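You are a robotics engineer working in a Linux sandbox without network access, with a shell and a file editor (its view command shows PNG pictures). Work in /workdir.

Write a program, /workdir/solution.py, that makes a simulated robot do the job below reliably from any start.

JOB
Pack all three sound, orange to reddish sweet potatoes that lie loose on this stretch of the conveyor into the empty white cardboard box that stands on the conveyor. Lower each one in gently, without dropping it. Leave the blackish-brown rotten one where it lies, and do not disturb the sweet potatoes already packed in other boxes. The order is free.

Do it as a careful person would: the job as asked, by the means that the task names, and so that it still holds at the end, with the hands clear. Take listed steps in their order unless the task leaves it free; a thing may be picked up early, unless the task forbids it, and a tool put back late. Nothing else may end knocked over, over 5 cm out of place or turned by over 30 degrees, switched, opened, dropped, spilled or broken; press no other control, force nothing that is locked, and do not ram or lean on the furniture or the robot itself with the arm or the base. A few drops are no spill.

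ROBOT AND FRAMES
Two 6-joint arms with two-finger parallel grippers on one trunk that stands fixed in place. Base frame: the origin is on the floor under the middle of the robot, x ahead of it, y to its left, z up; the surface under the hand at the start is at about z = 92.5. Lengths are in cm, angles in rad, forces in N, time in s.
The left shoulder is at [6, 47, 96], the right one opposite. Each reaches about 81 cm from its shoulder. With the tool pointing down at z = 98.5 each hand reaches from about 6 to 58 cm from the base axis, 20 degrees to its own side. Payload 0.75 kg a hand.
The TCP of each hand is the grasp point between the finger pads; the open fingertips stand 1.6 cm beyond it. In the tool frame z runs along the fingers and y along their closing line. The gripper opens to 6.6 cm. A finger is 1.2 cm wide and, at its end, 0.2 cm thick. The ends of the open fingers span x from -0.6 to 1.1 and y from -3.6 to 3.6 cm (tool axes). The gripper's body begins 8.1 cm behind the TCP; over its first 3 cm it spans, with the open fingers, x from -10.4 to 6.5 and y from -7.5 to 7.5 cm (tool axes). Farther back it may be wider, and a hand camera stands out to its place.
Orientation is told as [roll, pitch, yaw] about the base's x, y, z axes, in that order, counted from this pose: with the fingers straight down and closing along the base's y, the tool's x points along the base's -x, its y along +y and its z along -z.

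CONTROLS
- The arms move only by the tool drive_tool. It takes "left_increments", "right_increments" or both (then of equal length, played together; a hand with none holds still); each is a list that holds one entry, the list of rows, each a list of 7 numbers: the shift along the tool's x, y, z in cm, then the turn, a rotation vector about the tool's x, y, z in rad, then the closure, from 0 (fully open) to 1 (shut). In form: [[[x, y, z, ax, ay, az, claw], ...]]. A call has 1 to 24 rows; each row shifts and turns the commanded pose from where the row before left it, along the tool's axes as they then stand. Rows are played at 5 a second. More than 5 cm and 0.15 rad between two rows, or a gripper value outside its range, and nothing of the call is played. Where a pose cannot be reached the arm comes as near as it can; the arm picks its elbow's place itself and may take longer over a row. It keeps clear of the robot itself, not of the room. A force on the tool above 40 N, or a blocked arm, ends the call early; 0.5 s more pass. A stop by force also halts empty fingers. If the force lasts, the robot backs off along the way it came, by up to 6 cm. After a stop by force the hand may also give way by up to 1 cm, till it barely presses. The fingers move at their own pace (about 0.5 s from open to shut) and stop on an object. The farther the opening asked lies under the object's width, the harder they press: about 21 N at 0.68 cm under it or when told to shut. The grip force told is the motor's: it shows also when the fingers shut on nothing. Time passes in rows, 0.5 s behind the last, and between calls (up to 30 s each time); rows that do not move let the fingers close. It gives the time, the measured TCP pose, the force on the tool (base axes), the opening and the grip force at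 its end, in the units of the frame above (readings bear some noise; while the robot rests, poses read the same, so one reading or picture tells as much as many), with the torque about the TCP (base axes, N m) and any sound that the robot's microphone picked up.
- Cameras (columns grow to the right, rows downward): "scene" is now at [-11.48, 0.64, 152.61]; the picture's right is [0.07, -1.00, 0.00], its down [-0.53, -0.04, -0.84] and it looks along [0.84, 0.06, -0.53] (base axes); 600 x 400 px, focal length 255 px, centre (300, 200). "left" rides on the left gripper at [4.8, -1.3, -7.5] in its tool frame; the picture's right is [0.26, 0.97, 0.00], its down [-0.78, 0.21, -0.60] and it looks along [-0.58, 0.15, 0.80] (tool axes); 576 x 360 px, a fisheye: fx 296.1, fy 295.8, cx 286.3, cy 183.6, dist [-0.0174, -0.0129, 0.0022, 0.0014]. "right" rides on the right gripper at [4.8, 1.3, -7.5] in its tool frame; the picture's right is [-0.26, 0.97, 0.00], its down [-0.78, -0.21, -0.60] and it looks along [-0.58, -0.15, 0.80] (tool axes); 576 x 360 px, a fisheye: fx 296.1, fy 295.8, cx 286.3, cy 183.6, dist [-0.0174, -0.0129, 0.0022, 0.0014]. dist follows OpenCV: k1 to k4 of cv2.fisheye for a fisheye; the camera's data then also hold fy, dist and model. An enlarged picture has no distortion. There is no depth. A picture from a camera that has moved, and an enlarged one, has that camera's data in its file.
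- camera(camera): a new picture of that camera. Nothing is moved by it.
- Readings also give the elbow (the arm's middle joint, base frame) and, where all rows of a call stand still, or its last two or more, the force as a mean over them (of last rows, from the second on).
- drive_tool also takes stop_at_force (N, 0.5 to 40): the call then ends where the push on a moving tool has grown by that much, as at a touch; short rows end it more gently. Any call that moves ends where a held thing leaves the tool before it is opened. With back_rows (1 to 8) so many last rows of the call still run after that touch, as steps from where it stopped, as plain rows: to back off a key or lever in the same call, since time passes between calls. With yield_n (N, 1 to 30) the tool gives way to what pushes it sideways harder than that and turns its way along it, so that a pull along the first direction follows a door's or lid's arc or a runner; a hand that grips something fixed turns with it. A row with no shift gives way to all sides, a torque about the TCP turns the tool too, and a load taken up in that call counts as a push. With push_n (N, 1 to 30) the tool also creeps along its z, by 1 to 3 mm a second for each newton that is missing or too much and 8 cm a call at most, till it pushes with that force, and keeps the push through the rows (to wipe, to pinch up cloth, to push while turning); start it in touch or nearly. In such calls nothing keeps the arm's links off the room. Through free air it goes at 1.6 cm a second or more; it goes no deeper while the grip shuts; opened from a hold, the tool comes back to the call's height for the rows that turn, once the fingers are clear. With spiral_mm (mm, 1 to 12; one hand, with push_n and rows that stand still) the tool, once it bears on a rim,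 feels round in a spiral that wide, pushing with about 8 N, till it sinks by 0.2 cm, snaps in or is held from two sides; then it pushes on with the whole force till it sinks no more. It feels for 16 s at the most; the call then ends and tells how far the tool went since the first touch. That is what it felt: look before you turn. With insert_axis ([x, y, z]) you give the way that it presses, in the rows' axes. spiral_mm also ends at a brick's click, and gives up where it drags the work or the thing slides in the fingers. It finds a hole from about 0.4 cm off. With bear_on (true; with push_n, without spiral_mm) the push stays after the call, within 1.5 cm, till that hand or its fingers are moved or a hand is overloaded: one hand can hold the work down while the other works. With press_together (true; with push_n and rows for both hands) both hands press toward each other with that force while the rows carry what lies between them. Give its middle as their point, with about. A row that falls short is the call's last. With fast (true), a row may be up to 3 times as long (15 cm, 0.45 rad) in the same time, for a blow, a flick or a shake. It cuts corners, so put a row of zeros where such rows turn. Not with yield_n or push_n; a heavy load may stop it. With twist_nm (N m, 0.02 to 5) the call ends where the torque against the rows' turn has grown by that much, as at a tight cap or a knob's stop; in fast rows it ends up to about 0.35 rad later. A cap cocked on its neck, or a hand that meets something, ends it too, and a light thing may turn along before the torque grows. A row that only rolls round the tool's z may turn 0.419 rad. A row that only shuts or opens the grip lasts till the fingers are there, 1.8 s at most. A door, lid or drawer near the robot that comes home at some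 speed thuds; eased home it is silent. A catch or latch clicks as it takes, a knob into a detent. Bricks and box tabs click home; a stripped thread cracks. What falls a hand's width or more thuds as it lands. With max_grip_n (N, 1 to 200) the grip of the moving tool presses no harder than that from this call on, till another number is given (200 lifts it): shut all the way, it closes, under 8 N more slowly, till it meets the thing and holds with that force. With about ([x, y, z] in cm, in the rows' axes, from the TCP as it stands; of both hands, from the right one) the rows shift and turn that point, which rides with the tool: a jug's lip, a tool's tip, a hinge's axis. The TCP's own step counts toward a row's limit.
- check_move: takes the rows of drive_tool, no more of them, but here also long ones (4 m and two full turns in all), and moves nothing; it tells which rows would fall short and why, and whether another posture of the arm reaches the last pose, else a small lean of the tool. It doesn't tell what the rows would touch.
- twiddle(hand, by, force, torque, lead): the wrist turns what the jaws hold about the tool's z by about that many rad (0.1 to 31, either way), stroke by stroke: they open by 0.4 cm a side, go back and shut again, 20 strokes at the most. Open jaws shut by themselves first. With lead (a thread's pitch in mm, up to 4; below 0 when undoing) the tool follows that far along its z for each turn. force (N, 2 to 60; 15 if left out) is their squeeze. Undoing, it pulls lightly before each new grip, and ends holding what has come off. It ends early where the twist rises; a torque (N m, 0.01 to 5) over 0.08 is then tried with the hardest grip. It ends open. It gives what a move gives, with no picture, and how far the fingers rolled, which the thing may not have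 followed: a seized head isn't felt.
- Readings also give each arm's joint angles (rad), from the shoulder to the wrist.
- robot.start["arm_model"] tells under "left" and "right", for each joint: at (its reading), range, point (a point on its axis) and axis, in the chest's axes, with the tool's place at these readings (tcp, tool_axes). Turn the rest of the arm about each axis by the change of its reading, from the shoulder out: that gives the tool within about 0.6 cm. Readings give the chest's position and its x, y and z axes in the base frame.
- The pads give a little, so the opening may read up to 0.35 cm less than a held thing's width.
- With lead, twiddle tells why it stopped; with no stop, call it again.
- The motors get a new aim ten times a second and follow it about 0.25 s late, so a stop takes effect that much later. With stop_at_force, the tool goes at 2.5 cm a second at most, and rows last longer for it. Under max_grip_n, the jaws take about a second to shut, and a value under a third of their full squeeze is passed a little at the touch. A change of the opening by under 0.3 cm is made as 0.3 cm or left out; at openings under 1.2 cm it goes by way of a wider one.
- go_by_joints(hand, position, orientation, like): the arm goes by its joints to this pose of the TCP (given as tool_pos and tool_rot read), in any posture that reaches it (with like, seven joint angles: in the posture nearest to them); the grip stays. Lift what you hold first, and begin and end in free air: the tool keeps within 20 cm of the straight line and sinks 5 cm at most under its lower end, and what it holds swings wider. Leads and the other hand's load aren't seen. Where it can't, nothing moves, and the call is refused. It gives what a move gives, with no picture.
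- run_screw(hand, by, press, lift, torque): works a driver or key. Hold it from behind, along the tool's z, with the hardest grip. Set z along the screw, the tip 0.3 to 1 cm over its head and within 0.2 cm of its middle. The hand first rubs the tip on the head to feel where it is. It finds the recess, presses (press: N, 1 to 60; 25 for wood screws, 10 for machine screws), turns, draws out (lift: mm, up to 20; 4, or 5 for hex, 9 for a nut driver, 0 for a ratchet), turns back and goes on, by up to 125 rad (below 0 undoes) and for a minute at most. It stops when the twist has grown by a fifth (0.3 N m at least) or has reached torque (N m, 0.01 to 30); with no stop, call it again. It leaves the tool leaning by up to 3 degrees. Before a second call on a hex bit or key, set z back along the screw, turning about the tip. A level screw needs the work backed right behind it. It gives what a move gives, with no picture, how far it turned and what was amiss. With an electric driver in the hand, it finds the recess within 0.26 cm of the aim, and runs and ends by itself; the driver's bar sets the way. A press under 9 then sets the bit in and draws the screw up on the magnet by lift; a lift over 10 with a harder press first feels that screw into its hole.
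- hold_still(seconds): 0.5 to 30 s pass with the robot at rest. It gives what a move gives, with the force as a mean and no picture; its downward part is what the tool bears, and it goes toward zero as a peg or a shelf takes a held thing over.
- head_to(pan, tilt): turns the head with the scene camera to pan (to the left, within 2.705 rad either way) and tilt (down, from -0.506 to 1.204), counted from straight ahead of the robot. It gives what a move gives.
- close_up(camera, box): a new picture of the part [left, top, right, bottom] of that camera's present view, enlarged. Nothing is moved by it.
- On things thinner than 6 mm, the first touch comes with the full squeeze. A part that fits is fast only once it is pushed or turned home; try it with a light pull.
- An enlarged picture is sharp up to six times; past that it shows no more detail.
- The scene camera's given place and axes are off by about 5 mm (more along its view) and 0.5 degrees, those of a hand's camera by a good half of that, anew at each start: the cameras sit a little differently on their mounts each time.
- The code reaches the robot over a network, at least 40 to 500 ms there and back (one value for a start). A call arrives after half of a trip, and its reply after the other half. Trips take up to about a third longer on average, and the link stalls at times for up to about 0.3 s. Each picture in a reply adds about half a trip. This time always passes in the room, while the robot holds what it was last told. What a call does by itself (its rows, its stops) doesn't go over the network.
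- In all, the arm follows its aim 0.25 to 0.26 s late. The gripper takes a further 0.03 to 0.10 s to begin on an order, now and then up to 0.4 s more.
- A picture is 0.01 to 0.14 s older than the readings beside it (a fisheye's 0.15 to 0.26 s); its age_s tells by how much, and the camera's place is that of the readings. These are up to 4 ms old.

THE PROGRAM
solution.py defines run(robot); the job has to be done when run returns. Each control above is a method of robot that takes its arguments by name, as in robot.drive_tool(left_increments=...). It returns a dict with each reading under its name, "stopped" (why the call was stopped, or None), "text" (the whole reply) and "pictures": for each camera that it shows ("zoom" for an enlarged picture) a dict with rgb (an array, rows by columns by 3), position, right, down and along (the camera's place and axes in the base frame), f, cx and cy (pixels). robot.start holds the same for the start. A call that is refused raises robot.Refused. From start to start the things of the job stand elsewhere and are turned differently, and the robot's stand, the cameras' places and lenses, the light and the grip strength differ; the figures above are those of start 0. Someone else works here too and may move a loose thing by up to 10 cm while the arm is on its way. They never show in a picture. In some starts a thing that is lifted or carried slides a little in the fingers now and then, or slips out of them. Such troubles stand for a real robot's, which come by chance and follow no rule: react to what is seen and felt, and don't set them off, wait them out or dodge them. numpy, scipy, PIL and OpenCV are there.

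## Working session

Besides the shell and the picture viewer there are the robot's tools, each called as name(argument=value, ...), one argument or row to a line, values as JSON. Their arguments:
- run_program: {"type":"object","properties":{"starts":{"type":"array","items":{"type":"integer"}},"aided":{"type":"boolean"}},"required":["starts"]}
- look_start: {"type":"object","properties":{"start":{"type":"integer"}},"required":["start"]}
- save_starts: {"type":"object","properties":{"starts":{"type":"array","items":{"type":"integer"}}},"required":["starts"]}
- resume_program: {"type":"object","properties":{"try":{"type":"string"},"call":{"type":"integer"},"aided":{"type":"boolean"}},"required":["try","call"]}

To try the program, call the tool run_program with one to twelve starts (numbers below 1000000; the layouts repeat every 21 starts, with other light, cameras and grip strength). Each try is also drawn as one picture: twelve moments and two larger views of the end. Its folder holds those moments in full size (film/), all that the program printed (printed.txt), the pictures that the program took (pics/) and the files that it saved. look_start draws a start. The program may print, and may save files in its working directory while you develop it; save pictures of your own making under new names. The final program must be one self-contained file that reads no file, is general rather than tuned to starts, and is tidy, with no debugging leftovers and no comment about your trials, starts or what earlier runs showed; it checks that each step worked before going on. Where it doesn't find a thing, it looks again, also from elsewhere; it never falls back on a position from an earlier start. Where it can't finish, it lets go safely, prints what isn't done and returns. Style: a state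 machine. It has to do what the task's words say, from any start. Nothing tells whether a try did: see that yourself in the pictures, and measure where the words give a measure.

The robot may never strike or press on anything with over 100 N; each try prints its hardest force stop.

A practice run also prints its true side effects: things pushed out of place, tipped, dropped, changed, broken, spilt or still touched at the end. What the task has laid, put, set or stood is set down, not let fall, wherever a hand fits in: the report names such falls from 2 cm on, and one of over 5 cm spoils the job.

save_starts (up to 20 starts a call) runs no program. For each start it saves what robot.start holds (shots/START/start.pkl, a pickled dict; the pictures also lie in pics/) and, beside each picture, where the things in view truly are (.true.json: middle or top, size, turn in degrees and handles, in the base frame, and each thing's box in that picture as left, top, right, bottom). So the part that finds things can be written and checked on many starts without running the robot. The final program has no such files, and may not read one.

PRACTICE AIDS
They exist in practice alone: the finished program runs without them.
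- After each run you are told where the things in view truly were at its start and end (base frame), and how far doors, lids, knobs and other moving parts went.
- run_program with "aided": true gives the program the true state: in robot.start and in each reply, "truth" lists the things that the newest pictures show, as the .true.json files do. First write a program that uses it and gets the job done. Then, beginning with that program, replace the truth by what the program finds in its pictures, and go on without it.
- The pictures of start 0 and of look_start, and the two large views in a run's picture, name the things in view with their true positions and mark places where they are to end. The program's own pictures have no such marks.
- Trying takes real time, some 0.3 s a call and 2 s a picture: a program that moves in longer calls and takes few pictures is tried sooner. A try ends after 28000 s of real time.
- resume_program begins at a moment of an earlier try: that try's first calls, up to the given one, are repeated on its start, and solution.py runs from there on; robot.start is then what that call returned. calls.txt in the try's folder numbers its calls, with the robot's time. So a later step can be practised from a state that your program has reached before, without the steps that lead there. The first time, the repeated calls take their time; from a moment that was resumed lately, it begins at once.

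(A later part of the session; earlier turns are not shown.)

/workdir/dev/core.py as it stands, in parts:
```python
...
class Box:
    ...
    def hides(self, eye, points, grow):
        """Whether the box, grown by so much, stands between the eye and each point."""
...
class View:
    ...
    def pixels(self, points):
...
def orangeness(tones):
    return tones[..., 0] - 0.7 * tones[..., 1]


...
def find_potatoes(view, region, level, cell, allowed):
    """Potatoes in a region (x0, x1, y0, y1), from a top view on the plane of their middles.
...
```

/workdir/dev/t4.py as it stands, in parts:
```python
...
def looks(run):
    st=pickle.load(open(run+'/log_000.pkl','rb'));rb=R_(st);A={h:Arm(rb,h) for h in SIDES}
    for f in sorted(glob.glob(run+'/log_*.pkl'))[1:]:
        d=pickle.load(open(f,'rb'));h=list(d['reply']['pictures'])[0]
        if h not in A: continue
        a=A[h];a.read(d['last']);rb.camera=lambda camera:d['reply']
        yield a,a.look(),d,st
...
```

```bash
cd /workdir/dev; cat p4_arm.py dev_log.py exp1.py t4.py
```

```text
# ---------------------------------------------------------------- arms


class Trouble(Exception):
    """A step did not work out; the hand is to be freed and the job taken up again."""


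def finger_outline():
    """Points on the open fingers' outline near their tips, with its direction and its outer side."""
    lines = []
    for s in (1.0, -1.0):
        front, back = np.array([-0.19, s * 3.32, TIP_REACH]), np.array([0.7, s * 3.32, TIP_REACH])
        lines += [(front, back - front, (0, 0, 1), 6),
                  (front, (-1.08, s * 0.3, -3.0), (-1, -0.6 * s, 0), 12),
                  (back + [0, s * 0.46, 0], (0.72, s, -3.0), (1, 0.3 * s, 0), 12)]
    rows = [(start + share * np.array(way), way, out) for start, way, out, count in lines
            for share in np.linspace(0, 1, count + 2)[1:-1]]
    return np.array(rows, float).transpose(1, 0, 2)


def find_mount_shift(view, position, rotation):
    """How far a hand's camera sits from its given place (tool frame), by where it sees the fingers."""
    points, ways, outs = finger_outline()
    normals = np.cross(ways, points - rotation.T @ (view.eye - position))
    normals *= (np.sign((normals * outs).sum(1)) / np.linalg.norm(normals, axis=1))[:, None]
    light = view.tones[..., 2]
    shift, score = np.zeros(3), 0.0
    for reach, step, gaps in ((0.75, 0.15, (0.1, 0.25)), (0.15, 0.05, (0.05, 0.1)), (0.05, 0.025, (0.03, 0.06))):
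        shifts = shift + grid(*[span(-reach, reach, step)] * 3)
        edge = points - shifts[:, None]
        steps = [view.sample(light, placed(edge + g * normals, position, rotation))
                 - view.sample(light, placed(edge - g * normals, position, rotation)) for g in gaps]
        scores = np.clip(np.nan_to_num(steps), -0.8, 0.8).mean((0, 2))
        shift, score = shifts[scores.argmax()], scores.max()
    return shift if score > 0.4 else np.zeros(3)


class Arm:
    """One arm with its gripper and camera.  aim is the commanded pose, which the tool trails."""

    def __init__(self, robot, name):
        self.robot, self.name = robot, name
        self.linkage = Linkage(robot.start, name)
        self.read(robot.start)
        self.aim = self.position, self.rotation
        self.home = self.linkage.angles(*self.aim)
        self.closure = 0.0
        view = View(robot.start["pictures"][name])
        self.mount_shift = find_mount_shift(view, self.position, self.rotation)
        self.cover_fingers(view, self.rotation)
        self.belt_tone = view.belt_tone()

    def read(self, reply):
        self.position = np.array(reply[self.name + "_tool_pos"], float)
        self.rotation = Rotation.from_euler("xyz", reply[self.name + "_tool_rot"]).as_matrix() @ TOOL_DOWN
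        self.opening = float(reply[self.name + "_width"])

    @property
    def angles(self):
        return self.linkage.angles(*self.aim)

    def drive(self, positions, rotations, **options):
        """Play the poses, one to a row.  False if the robot stopped on the way."""
        rows = []
        for position, rotation in zip(positions, rotations):
            rows.append([*(self.aim[1].T @ (position - self.aim[0])), *turn_between(self.aim[1], rotation),
                         self.closure])
            self.aim = position, rotation
        for part in np.array_split(np.array(rows), -(-len(rows) // 24)):
            reply = self.robot.drive_tool(**{self.name + "_increments": [part.tolist()]}, **options)
            self.read(reply)
            if reply["stopped"]:
                self.aim = self.position, self.rotation
                return False
        return True

    def follow(self, way, pace=3.5, **options):
        """Go through these postures with a soft start and stop, by at most pace cm a row."""
        positions, rotations = self.linkage.pose(way)
        twists = Rotation.from_matrix(np.swapaxes(rotations[:-1], 1, 2) @ rotations[1:]).magnitude()
        shifts = np.linalg.norm(np.diff(positions, axis=0), axis=1)
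        length = np.r_[0.0, np.cumsum(np.maximum(shifts / pace, twists / 0.125) + 1e-6)]
        count = int(np.ceil(length[-1])) + 2
        speeds = np.minimum(np.minimum(np.arange(1, count + 1), np.arange(count, 0, -1)), 3.0)
        marks = np.cumsum(speeds) / speeds.sum() * length[-1]
        angles = np.stack([np.interp(marks, length, column) for column in way.T], -1)
        positions, rotations = self.linkage.pose(angles)
        start = self.linkage.pose(way[0])
        fading = (1 - marks / length[-1])[:, None]
        return self.drive(positions + fading * (self.aim[0] - start[0]),
                          rotations @ turn(fading * turn_between(start[1], self.aim[1])), **options)

    def step_to(self, position, rotation=None, pace=2.0, **options):
        """Go straight by as much as the tool is off this pose, which makes up for its trailing."""
        shift = position - self.position
        twist = np.zeros(3) if rotation is None else turn_between(self.rotation, rotation)
        count = int(max(np.linalg.norm(shift) / pace, np.linalg.norm(twist) / 0.1)) + 1
        shares = np.arange(1, count + 1)[:, None] / count
        return self.drive(self.aim[0] + shares * shift, self.aim[1] @ turn(shares * twist), **options)

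    def settle_at(self, position, rotation, within=0.2):
        """Step to the pose till the tool is there.  False if it was stopped or stays off."""
        for _ in range(3):
            near = np.linalg.norm(position - self.position) < within
            if near and np.linalg.norm(turn_between(self.rotation, rotation)) < 0.03:
                return True
            if not self.step_to(position, rotation):
                return False
        return np.linalg.norm(position - self.position) < within + 0.5

    def set_fingers(self, opening, rows=1):
        """Open or shut to this width, over so many rows."""
        for closure in [1.0 - opening / FULL_OPENING]:
            closures = np.linspace(self.closure, np.clip(closure, 0.0, 1.0), rows + 1)[1:]
        self.closure = float(closures[-1])
        still = [[0.0] * 6 + [float(c)] for c in (*closures, self.closure, self.closure)]
        self.read(self.robot.drive_tool(**{self.name + "_increments": [still]}))

    def cover_fingers(self, view, rotation):
        view.eye = view.eye + rotation @ self.mount_shift
        fingers = view.pixels(placed(both_fingers(self.opening), self.position, rotation))
        for finger in np.split(fingers, 2):
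            cv2.fillConvexPoly(view.covered, cv2.convexHull(np.round(finger).astype(np.int32)), 1.0)

    def look(self):
        view = View(self.robot.camera(camera=self.name)["pictures"][self.name])
        self.cover_fingers(view, self.rotation)
        tone = self.belt_tone.copy()
        tone[2] = view.belt_tone()[2]
        return view.balance(tone)




# ================= development logging
import pickle as _pk
np.set_printoptions(precision=2,suppress=True,linewidth=220)
class _Proxy:
    def __init__(s,r): s._r=r; s.start=r.start; s.n=0; s.last=r.start; s.truth=r.start.get('truth'); s.tag=''; _pk.dump(r.start,open('log_000.pkl','wb'))
    def __getattr__(s,k):
        f=getattr(s._r,k)
        if k=='Refused': return f
        def g(**kw):
            out=f(**kw); s.n+=1
            if out.get('truth'): s.truth=out['truth']
            if 't' in out: s.last=out
            if out.get('pictures'):
                _pk.dump(dict(reply=out,last={a:b for a,b in s.last.items() if a!='pictures'},tag=s.tag),open(f'log_{s.n:03d}.pkl','wb'))
            if k=='drive_tool':
                h='left' if 'left_increments' in kw else 'right'
                print(f"  #{s.n} t{out['t']} {h[0]} {len(kw[h+'_increments'][0])}r p{out[h+'_tool_pos']} F{out[h+'_wrist_force']} w{out[h+'_width']} g{out[h+'_gripper_force']}",out['stopped'] or '',*[f'{a}:{b}' for a,b in out.items() if 'sound' in a or 'heard' in a or 'short' in a])
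            return out
        return g
_run=run
def run(robot):
    global ROBOT
    ROBOT=_Proxy(robot); _run(ROBOT)
def run(robot):
    robot.head_to(pan=0.,tilt=.72)
    T=robot.start['truth'];tb=[t for t in T if 'box' in t['name']][0]['centre']
    P=[Potato(np.array(t['centre']),np.radians(t['yaw']),t['size'][0]-1,t['size'][1]) for t in T if t['name']=='sweet potato']
    room=Room(tb[0]-15.2,Box(tb[0]+.3,tb[1],0),P)
    for h in SIDES:
        A=Arm(robot,h);print(A.mount_shift,A.belt_tone)
        p=min([p for p in P if (p.centre[1]>tb[1])==(h=='left')],key=lambda p:p.centre[0])
        for yaw,lean,dist in [(0,0,16),(0,0,9),(0,.3,14),(1.5,0,16),(1.5,0,9),(2.6,0,14),(2.6,-.3,14),(-1.5,0,14),(-1.5,.3,14),(-2.6,0,14),(0,0,16)]:
            a=plan_look(A.linkage,room,p.centre,A.linkage.outward_lean(p.centre,lean)@turn(yaw*UP)@TOOL_DOWN,dist)
            if a is None: continue
            w=plan_way(A.linkage,room,A.angles,a,both_fingers(6.6))
            if w is None: print('noway');continue
            A.follow(w);robot.tag=f'{yaw} {lean} {dist}';A.look()
        A.follow(plan_way(A.linkage,room,A.angles,A.home,both_fingers(6.6)))
from core import *
import pickle,glob,sys
from PIL import Image
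np.set_printoptions(precision=1,suppress=True,linewidth=200)
class R_:
    def __init__(s,st): s.start=st
def looks(run):
    st=pickle.load(open(run+'/log_000.pkl','rb'));rb=R_(st);A={h:Arm(rb,h) for h in SIDES}
    for f in sorted(glob.glob(run+'/log_*.pkl'))[1:]:
        d=pickle.load(open(f,'rb'));h=list(d['reply']['pictures'])[0]
        if h not in A: continue
        a=A[h];a.read(d['last']);rb.camera=lambda camera:d['reply']
        yield a,a.look(),d,st
if __name__=='__main__':
  ims=[]
  for run in ['../runs/006_start6','../runs/006_start14','../runs/006_start3']:
    for i,(a,v,d,st) in enumerate(looks(run)):
        if i in (0,1,3,6,12,15):
            im=d['reply']['pictures'][a.name]['rgb'].copy()
            m=((orangeness(v.tones)>.24)&(v.tones[...,0]>.16)&(v.tones[...,2]>-1.5)).astype(np.uint8)
            cv2.drawContours(im,cv2.findContours(m,cv2.RETR_LIST,cv2.CHAIN_APPROX_NONE)[0],-1,(255,0,255),1)
            cv2.drawContours(im,cv2.findContours((v.covered>0).astype(np.uint8),cv2.RETR_LIST,cv2.CHAIN_APPROX_NONE)[0],-1,(255,255,0),1)
            cv2.drawContours(im,cv2.findContours((v.green>.5).astype(np.uint8),cv2.RETR_LIST,cv2.CHAIN_APPROX_NONE)[0],-1,(0,0,255),1)
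            ims.append(im)
  Image.fromarray(np.vstack([np.hstack(ims[i:i+3]) for i in range(0,12,3)])).save('../pics/a.png')
```

View /workdir/start0/pics/000_scene.png

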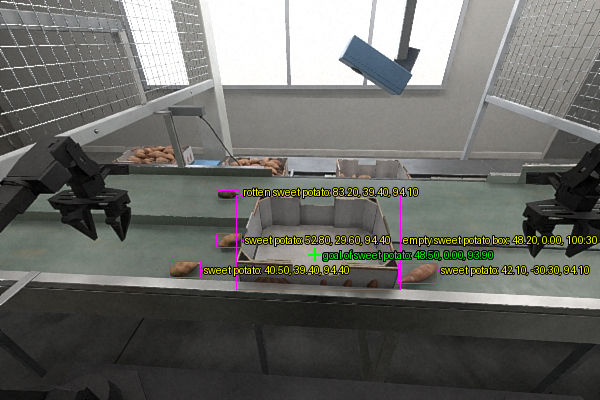

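```bash
cd /workdir/dev; cat t1.py t3.py g.py; ls ../runs ../runs/006_start6 | head -70; cat ../shots/2/pics/000_scene.true.json | head -c 2500
```

```text
from core import *
import pickle,json,time
np.set_printoptions(precision=1,suppress=True,linewidth=200)
for s in range(21):
    d=pickle.load(open(f'../shots/{s}/start.pkl','rb'));T=json.load(open(f'../shots/{s}/pics/000_scene.true.json'))['things']
    t0=time.time()
    v=View(d['pictures']['scene']);v.balance(v.belt_tone())
    tb=[t for t in T if 'box' in t['name']][0]['centre'];xr=tb[0]-15.2
    rail=[find_rail(v,k) for k in (1,-1)];b=find_box(v)
    o=f'{s:2d} rail {np.array(rail)-xr} box {np.array([b.x-tb[0],b.y-tb[1],np.degrees(b.yaw)])}'
    P=find_potatoes(v,(min(rail),min(rail)+BELT_WIDTH,-STRETCH,STRETCH),BELT_Z+1.8,.25,lambda p:~b.hides(v.eye,p,.8))
    for p in P:
        t=min(T,key=lambda t:np.linalg.norm(p.centre-t['centre']))
        e=(np.degrees(p.yaw)-t['yaw']+90)%180-90
        o+=f" |{t['name'][0]} {(p.centre-t['centre'])[:2]} {e:.0f} {p.length:.1f}x{p.width:.1f} {p.shade:.2f}{'' if p.whole else '*'}"
    print(o,f'{time.time()-t0:.1f}s')
from core import *
import pickle,json,time,sys
np.set_printoptions(precision=1,suppress=True,linewidth=200)
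def truth(s):
    T=json.load(open(f'../shots/{s}/pics/000_scene.true.json'))['things']
    tb=[t for t in T if 'box' in t['name']][0]['centre']
    P=[Potato(np.array(t['centre']),np.radians(t['yaw']),t['size'][0]-1,t['size'][1]) for t in T if t['name']=='sweet potato']
    return tb[0]-15.2,Box(tb[0]+.3,tb[1],0),P
if __name__=='__main__':
  for s in range(21):
    d=pickle.load(open(f'../shots/{s}/start.pkl','rb'));xr,box,P=truth(s)
    L={h:Linkage(d,h) for h in SIDES};done=[]
    P.sort(key=lambda p:-p.centre[1])
    for i,p in enumerate(P):
        l=L['left' if p.centre[1]>box.y else 'right'];room=Room(xr,box,P[i+1:]+done)
        t0=time.time();g=plan_grasp(l,room,p);t1=time.time()
        if g is None: print(s,p.centre,'NO GRASP');continue
        a=l.angles(g.position,g.rotation);gap=room.hand_clearance(l,a,both_fingers(g.opening))
        o=f'{s:2d} {p.centre[:2]} c{g.cost:.1f} pit{np.degrees(np.arcsin(g.load.axis[2])):.0f} rol{np.degrees(np.arcsin(g.rotation[2,1])):.0f} sk{np.degrees(np.arcsin(g.rotation[:,1]@p.axis)):.0f} o{g.opening:.1f} d{g.depth:.1f} s{g.sink:.1f} g{gap:.1f}'
        lk=plan_look(l,room,p.centre,g.rotation,15.)
        if lk is None:o+=' NOLOOK'
        pl=plan_packing(l,room,g.load);t2=time.time()
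        if pl is None: print(o,'NO PLACE');continue
        pos,R=l.pose(pl.angles);ax=R@g.load.axis
        done.append(Potato(pos+R@g.load.centre,np.arctan2(ax[1],ax[0]),p.length,p.width))
        w=plan_way(l,room,l.angles(g.position-8*g.rotation[:,2],g.rotation),l.raised(pl.angles,pl.lift),np.vstack([both_fingers(p.width),g.load.points]))
        print(o,f'| c{pl.cost:.1f} {box.local(pos)[:2]} lean{np.degrees(np.arccos(-R[2,2])):.0f} tilt{np.degrees(np.arcsin(ax[2])):.0f}',None if w is None else f'z{l.pose(w)[0][:,2].max():.0f}',f'{t1-t0:.1f} {t2-t1:.1f}')
import numpy as np, cv2, json, pickle
from scipy.spatial.transform import Rotation as Rot
from PIL import Image
def load(path):
    p=json.load(open(path+'.json'))
    p={k:(np.array(v,float) if isinstance(v,list) else v) for k,v in p.items()}
    p['rgb']=np.array(Image.open(path+'.png').convert('RGB'))
    return p
def axes(p): return np.array([p['right'],p['down'],p['along']],float).T
def proj(p,P):
    c=(np.atleast_2d(P)-p['position'])@axes(p)
    if p.get('model')=='fisheye':
        r=np.hypot(c[:,0],c[:,1])+1e-12; th=np.arctan2(r,c[:,2]); k=p['dist']
        d=th*(1+k[0]*th**2+k[1]*th**4+k[2]*th**6+k[3]*th**8)
        return np.c_[p['cx']+p['f']*d*c[:,0]/r,p['cy']+p['fy']*d*c[:,1]/r]
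    return np.c_[p['cx']+p['f']*c[:,0]/c[:,2],p['cy']+p['f']*c[:,1]/c[:,2]]
def rays(p,uv):
    uv=np.atleast_2d(uv).astype(float)
    x=(uv[:,0]-p['cx'])/p['f']; y=(uv[:,1]-p['cy'])/p.get('fy',p['f'])
    if p.get('model')=='fisheye':
        d=np.hypot(x,y)+1e-12; th=d.copy(); k=p['dist']
        for _ in range(8): th=d/(1+k[0]*th**2+k[1]*th**4+k[2]*th**6+k[3]*th**8)
        c=np.c_[np.sin(th)*x/d,np.sin(th)*y/d,np.cos(th)]
    else:
        c=np.c_[x,y,np.ones_like(x)]; c/=np.linalg.norm(c,axis=1)[:,None]
    return c@axes(p).T
def onz(p,uv,z):
    r=rays(p,uv); return p['position']+r*((z-p['position'][2])/r[:,2])[:,None]
def onx(p,uv,x):
    r=rays(p,uv); return p['position']+r*((x-p['position'][0])/r[:,0])[:,None]
../runs:
003_start0
004_start0
005_start0
006_start14
006_start3
006_start6

../runs/006_start6:
calls.txt
film
film.png
log_000.pkl
log_003.pkl
log_005.pkl
log_007.pkl
log_009.pkl
log_011.pkl
log_013.pkl
log_015.pkl
log_018.pkl
log_020.pkl
log_022.pkl
log_024.pkl
log_027.pkl
log_029.pkl
log_031.pkl
log_033.pkl
log_035.pkl
log_037.pkl
log_039.pkl
log_042.pkl
log_044.pkl
log_046.pkl
pics
printed.txt
solution.py
{"time_s": 0.0, "things": [{"name": "sweet potato", "centre": [46.0, -31.0, 94.1], "size": [15.0, 3.8, 3.2], "yaw": -4.0, "tilt": 0, "foot_top_z": [92.5, 95.7], "box": [434, 192, 450, 229]}, {"name": "empty sweet potato box", "centre": [48.2, 0.0, 100.3], "size": [40.0, 30.0, 14.3], "yaw": 90.0, "tilt": 3, "foot_top_z": [92.5, 108.2], "box": [262, 128, 422, 229]}, {"name": "sweet potato", "centre": [36.2, 35.4, 94.4], "size": [8.5, 4.6, 3.8], "yaw": 68.0, "tilt": 0, "foot_top_z": [92.5, 96.3], "box": [211, 197, 233, 205]}, {"name": "sweet potato", "centre": [52.8, 29.6, 94.4], "size": [8.8, 4.5, 3.9], "yaw": 131.0, "tilt": 0, "foot_top_z": [92.5, 96.4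], "box": [243, 165, 267, 178]}, {"name": "rotten sweet potato", "centre": [76.8, 28.1, 94.1], "size": [10.0, 4.8, 3.3], "yaw": 161.0, "tilt": 0, "foot_top_z": [92.5, 95.8], "box": [270, 131, 285, 144]}]}
```

```bash
cd /workdir/dev; cat > t5.py <<'EOF'
from t4 import *
for run in ['../runs/006_start6','../runs/006_start14','../runs/006_start3']:
    print(run)
    for i,(a,v,d,st) in enumerate(looks(run)):
        T=st['truth'];tb=[t for t in T if 'box' in t['name']][0]['centre']
        box=Box(tb[0]+.3,tb[1],0);xr=tb[0]-15.2
        tp=min([t for t in T if t['name']=='sweet potato' and (t['centre'][1]>tb[1])==(a.name=='left')],key=lambda t:t['centre'][0])
        c=np.array(tp['centre'])
        P=find_potatoes(v,(c[0]-13,c[0]+13,c[1]-13,c[1]+13),c[2],.12,lambda p:~box.hides(v.eye,p,0.))
        p=min(P,key=lambda p:np.linalg.norm(p.centre-c))
        e=p.centre-c;et=a.rotation.T@e;dist=np.linalg.norm(c-a.position)
        print(a.name[0],d['tag'].ljust(12),'err',np.round(e[:2],2),'tool',np.round(et[:2],2),f'ang {np.degrees(np.linalg.norm(e)/dist):.1f} yaw {(np.degrees(p.yaw)-tp["yaw"]+90)%180-90:.1f} {p.length:.1f}x{p.width:.1f} / {tp["size"]} {p.whole} sh{p.shade:.2f}')
EOF
sed -i 's/precision=1/precision=2/' t4.py; python t5.py
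```

```text
../runs/006_start6
l 0 0 16       err [ 0.38 -0.2 ] tool [-0.38 -0.2 ] ang 1.5 yaw -12.7 7.1x3.8 / [8.5, 4.6, 3.8] True sh0.21
l 0 0 9        err [ 0.3  -0.37] tool [-0.3  -0.37] ang 2.9 yaw -5.0 7.6x3.9 / [8.5, 4.6, 3.8] True sh0.28
l 0 0.3 14     err [ 0.9 -0.5] tool [-0.86 -0.49] ang 4.3 yaw 3.8 8.0x4.4 / [8.5, 4.6, 3.8] True sh0.24
l 1.5 0 16     err [ 0.65 -0.79] tool [ 0.74 -0.7 ] ang 3.6 yaw 2.4 7.6x4.4 / [8.5, 4.6, 3.8] True sh0.24
l 1.5 0 9      err [ 0.37 -0.7 ] tool [ 0.68 -0.42] ang 5.3 yaw 3.0 7.5x4.4 / [8.5, 4.6, 3.8] True sh0.22
l 2.6 0 14     err [ 0.62 -0.79] tool [0.94 0.35] ang 4.0 yaw 2.9 7.6x4.4 / [8.5, 4.6, 3.8] True sh0.28
l 2.6 -0.3 14  err [ 0.58 -0.84] tool [0.92 0.42] ang 4.7 yaw 3.5 7.4x4.5 / [8.5, 4.6, 3.8] True sh0.30
l -1.5 0 14    err [ 0.42 -0.37] tool [-0.4   0.39] ang 2.4 yaw -8.7 7.6x3.8 / [8.5, 4.6, 3.8] True sh0.16
l -1.5 0.3 14  err [ 0.47 -0.45] tool [-0.47  0.42] ang 2.7 yaw -6.8 7.5x4.0 / [8.5, 4.6, 3.8] True sh0.20
l -2.6 0 14    err [ 0.72 -0.69] tool [0.26 0.96] ang 4.0 yaw 2.7 7.6x4.4 / [8.5, 4.6, 3.8] True sh0.27
l 0 0 16       err [ 0.4  -0.33] tool [-0.4  -0.33] ang 1.9 yaw -6.6 7.6x3.9 / [8.5, 4.6, 3.8] True sh0.25
r 0 0 16       err [-0.21 -0.57] tool [ 0.21 -0.57] ang 2.1 yaw 1.3 13.3x3.7 / [15.0, 3.8, 3.2] True sh0.20
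r 0 0 9        err [-0.21 -0.47] tool [ 0.21 -0.47] ang 3.0 yaw 1.7 12.7x3.7 / [15.0, 3.8, 3.2] False sh0.20
r 0 0.3 14     err [-0.42 -0.28] tool [ 0.4  -0.27] ang 2.1 yaw 2.6 12.8x3.6 / [15.0, 3.8, 3.2] True sh0.23
r 1.5 0 16     err [-0.18 -0.49] tool [0.5  0.14] ang 1.8 yaw -0.2 12.9x3.8 / [15.0, 3.8, 3.2] True sh0.38
r 1.5 0 9      err [-0.13 -0.43] tool [0.43 0.1 ] ang 2.6 yaw 0.2 12.8x3.7 / [15.0, 3.8, 3.2] True sh0.38
r 2.6 0 14     err [-0.05 -0.35] tool [0.14 0.32] ang 1.4 yaw -0.5 13.3x3.8 / [15.0, 3.8, 3.2] True sh0.32
r 2.6 -0.3 14  err [-0.18 -0.19] tool [-0.06  0.25] ang 1.1 yaw -1.8 13.8x3.9 / [15.0, 3.8, 3.2] True sh0.39
r -1.5 0 14    err [-0.03 -0.5 ] tool [-0.5  -0.07] ang 2.0 yaw 0.7 13.6x3.8 / [15.0, 3.8, 3.2] True sh0.18
r -1.5 0.3 14  err [-0.06 -0.31] tool [-0.3  -0.07] ang 1.3 yaw 1.5 13.3x3.7 / [15.0, 3.8, 3.2] True sh0.20
r 0 0 16       err [-0.25 -0.63] tool [ 0.25 -0.63] ang 2.4 yaw 1.5 13.3x3.7 / [15.0, 3.8, 3.2] True sh0.20
../runs/006_start14
l 0 0 16       err [-1.38 -1.84] tool [ 1.38 -1.84] ang 7.8 yaw 0.4 7.4x4.4 / [8.5, 4.6, 3.8] True sh0.26
l 0 0 9        err [-1.08 -1.29] tool [ 1.08 -1.29] ang 9.8 yaw 2.3 7.3x4.4 / [8.5, 4.6, 3.8] True sh0.23
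l 0 0.3 14     err [-1.37 -1.44] tool [ 1.33 -1.44] ang 8.1 yaw 2.4 6.8x4.4 / [8.5, 4.6, 3.8] True sh0.17
l 1.5 0 16     err [-1.29 -1.5 ] tool [1.6  1.18] ang 7.0 yaw -0.5 7.5x4.4 / [8.5, 4.6, 3.8] True sh0.27
l 1.5 0 9      err [-1.13 -1.08] tool [1.17 1.05] ang 9.1 yaw -0.1 7.4x4.4 / [8.5, 4.6, 3.8] True sh0.31
l 2.6 0 14     err [-1.31 -1.19] tool [-0.49  1.7 ] ang 7.1 yaw 0.2 7.8x4.5 / [8.5, 4.6, 3.8] True sh0.45
l 2.6 -0.3 14  err [-1.43 -0.88] tool [-0.72  1.47] ang 6.7 yaw -1.2 7.9x4.6 / [8.5, 4.6, 3.8] True sh0.52
l -1.5 0 14    err [-1.22 -1.67] tool [-1.58 -1.34] ang 8.5 yaw 2.8 7.8x4.5 / [8.5, 4.6, 3.8] True sh0.27
l -1.5 0.3 14  err [-1.03 -1.59] tool [-1.52 -1.11] ang 7.7 yaw 3.7 7.6x4.4 / [8.5, 4.6, 3.8] True sh0.24
l -2.6 0 14    err [-1.32 -1.41] tool [-1.87  0.51] ang 7.7 yaw 1.3 7.9x4.5 / [8.5, 4.6, 3.8] True sh0.45
l 0 0 16       err [-1.34 -1.74] tool [ 1.33 -1.75] ang 8.0 yaw 0.8 7.4x4.4 / [8.5, 4.6, 3.8] True sh0.26
r 0 0 16       err [ 0.4  -2.07] tool [-0.39 -2.07] ang 7.4 yaw 2.3 13.6x3.8 / [15.0, 3.8, 3.2] True sh0.26
r 0 0 9        err [ 0.43 -1.62] tool [-0.43 -1.62] ang 10.0 yaw 4.1 13.0x3.8 / [15.0, 3.8, 3.2] False sh0.31
r 0 0.3 14     err [ 0.24 -1.72] tool [-0.25 -1.72] ang 7.2 yaw 5.1 13.4x3.7 / [15.0, 3.8, 3.2] True sh0.26
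r 1.5 0 16     err [ 0.08 -2.1 ] tool [ 2.09 -0.23] ang 7.3 yaw 1.2 13.0x3.8 / [15.0, 3.8, 3.2] True sh0.32
r 1.5 0 9      err [ 0.13 -1.79] tool [ 1.78 -0.26] ang 11.2 yaw 2.6 12.8x3.7 / [15.0, 3.8, 3.2] True sh0.30
r 2.6 0 14     err [ 0.2  -1.94] tool [1.18 1.55] ang 7.8 yaw -0.6 13.4x3.8 / [15.0, 3.8, 3.2] True sh0.34
r 2.6 -0.3 14  err [ 0.16 -1.5 ] tool [0.92 1.19] ang 6.9 yaw -2.4 13.7x3.8 / [15.0, 3.8, 3.2] True sh0.36
r -1.5 0 14    err [ 0.54 -2.11] tool [-2.14  0.39] ang 9.4 yaw 0.1 14.0x3.9 / [15.0, 3.8, 3.2] True sh0.26
r -1.5 0.3 14  err [ 0.68 -1.94] tool [-1.99  0.54] ang 8.7 yaw 2.0 13.8x3.8 / [15.0, 3.8, 3.2] True sh0.24
r -2.6 0 14    err [ 0.07 -1.09] tool [-0.5   0.97] ang 4.3 yaw -3.8 11.8x4.0 / [15.0, 3.8, 3.2] False sh0.35
r 0 0 16       err [ 0.41 -2.  ] tool [-0.43 -2.  ] ang 7.6 yaw 2.2 13.6x3.8 / [15.0, 3.8, 3.2] True sh0.27
../runs/006_start3
l 0 0 16       err [ 0.83 -0.24] tool [-0.83 -0.24] ang 2.9 yaw -1.0 7.8x4.4 / [8.5, 4.6, 3.8] True sh0.26
l 0 0 9        err [ 0.66 -0.36] tool [-0.66 -0.36] ang 4.3 yaw -0.9 7.7x4.4 / [8.5, 4.6, 3.8] True sh0.27
l 0 0.3 14     err [ 0.88 -0.31] tool [-0.84 -0.31] ang 3.8 yaw -1.1 7.9x4.4 / [8.5, 4.6, 3.8] True sh0.19
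l 1.5 0 16     err [ 1.03 -0.22] tool [ 0.15 -1.04] ang 3.7 yaw -0.8 7.6x4.4 / [8.5, 4.6, 3.8] True sh0.26
l 1.5 0 9      err [ 0.94 -0.26] tool [ 0.19 -0.96] ang 5.7 yaw -0.6 7.6x4.4 / [8.5, 4.6, 3.8] True sh0.31
l 2.6 0 14     err [ 0.95 -0.01] tool [ 0.81 -0.49] ang 3.7 yaw -0.5 7.6x4.4 / [8.5, 4.6, 3.8] True sh0.40
l 2.6 -0.3 14  err [ 1.08 -0.19] tool [ 0.97 -0.38] ang 4.3 yaw -0.5 7.3x4.5 / [8.5, 4.6, 3.8] True sh0.45
l -1.5 0 14    err [0.57 0.02] tool [-0.02  0.57] ang 2.4 yaw -1.1 7.6x4.4 / [8.5, 4.6, 3.8] True sh0.29
l -1.5 0.3 14  err [ 0.53 -0.04] tool [-0.07  0.51] ang 2.2 yaw -1.2 7.6x4.4 / [8.5, 4.6, 3.8] True sh0.28
l -2.6 0 14    err [0.72 0.17] tool [0.7  0.23] ang 2.9 yaw -1.2 7.7x4.5 / [8.5, 4.6, 3.8] True sh0.38
l 0 0 16       err [ 0.78 -0.26] tool [-0.78 -0.26] ang 3.0 yaw -0.8 7.7x4.4 / [8.5, 4.6, 3.8] True sh0.28
r 0 0 16       err [1.03 0.75] tool [-1.03  0.75] ang 4.4 yaw -1.1 13.7x3.8 / [15.0, 3.8, 3.2] True sh0.23
r 0 0 9        err [0.97 0.52] tool [-0.97  0.52] ang 6.3 yaw -1.4 13.5x3.8 / [15.0, 3.8, 3.2] True sh0.24
r 0 0.3 14     err [1.31 0.61] tool [-1.25  0.59] ang 5.9 yaw -1.1 13.9x3.9 / [15.0, 3.8, 3.2] True sh0.16
r 1.5 0 16     err [1.08 1.11] tool [-1.18 -1.  ] ang 5.4 yaw -0.5 13.9x3.9 / [15.0, 3.8, 3.2] True sh0.23
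r 1.5 0 9      err [1.24 0.89] tool [-0.98 -1.17] ang 8.9 yaw -0.3 12.5x4.0 / [15.0, 3.8, 3.2] False sh0.26
r 2.6 0 14     err [0.8  1.11] tool [ 0.1  -1.36] ang 5.5 yaw -0.8 13.5x3.9 / [15.0, 3.8, 3.2] True sh0.35
r 2.6 -0.3 14  err [0.88 0.83] tool [ 0.3  -1.13] ang 4.8 yaw -0.6 13.2x3.8 / [15.0, 3.8, 3.2] True sh0.39
r -1.5 0 14    err [0.52 0.79] tool [0.75 0.57] ang 4.0 yaw -1.4 13.4x3.8 / [15.0, 3.8, 3.2] False sh0.28
r -1.5 0.3 14  err [0.54 0.64] tool [0.6  0.56] ang 3.5 yaw -1.5 13.8x3.8 / [15.0, 3.8, 3.2] True sh0.25
r -2.6 0 14    err [0.21 0.94] tool [ 0.68 -0.69] ang 4.0 yaw -2.4 12.4x3.9 / [15.0, 3.8, 3.2] False sh0.42
r 0 0 16       err [1.05 0.77] tool [-1.04  0.77] ang 4.8 yaw -1.1 13.6x3.8 / [15.0, 3.8, 3.2] True sh0.24
```

```bash
cd /workdir/dev; cat > t6.py <<'EOF'
from t4 import *
ims=[]
for run,idx in [('../runs/006_start6',(0,7,3)),('../runs/006_start3',(3,14,18))]:
    for i,(a,v,d,st) in enumerate(looks(run)):
        if i in idx:
            im=d['reply']['pictures'][a.name]['rgb'].copy()
            ims.append(im)
Image.fromarray(np.vstack([np.hstack(ims[i:i+3]) for i in range(0,6,3)])).save('../pics/a.png')
for i,(a,v,d,st) in enumerate(looks('../runs/006_start6')):
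    if i==0:
        im=d['reply']['pictures'][a.name]['rgb']
        c=np.array(min([t for t in st['truth'] if t['name']=='sweet potato' and t['centre'][1]>10],key=lambda t:t['centre'][0])['centre'])
        u,w=v.pixels(c).astype(int)
        cr=im[w-60:w+60,u-70:u+70];o=np.clip(orangeness(v.tones)[w-60:w+60,u-70:u+70]*400,0,255).astype(np.uint8);r=np.clip(v.tones[w-60:w+60,u-70:u+70,0]*600,0,255).astype(np.uint8)
        Image.fromarray(cv2.resize(np.hstack([cr,np.dstack([o]*3),np.dstack([r]*3)]),None,fx=4,fy=4,interpolation=cv2.INTER_NEAREST)).save('../pics/b.png')
        print(a.belt_tone); print(cr[20:100:6,70])
EOF
python t6.py
```

```text
[-0.07 -0.02  5.53]
[[200 212 206]
 [193 204 199]
 [175 185 181]
 [118 127 124]
 [166 135 108]
 [227 190 157]
 [241 186 146]
 [255 204 161]
 [255 222 181]
 [255 217 178]
 [255 226 185]
 [255 214 170]
 [200 212 200]
 [201 213 204]]
```

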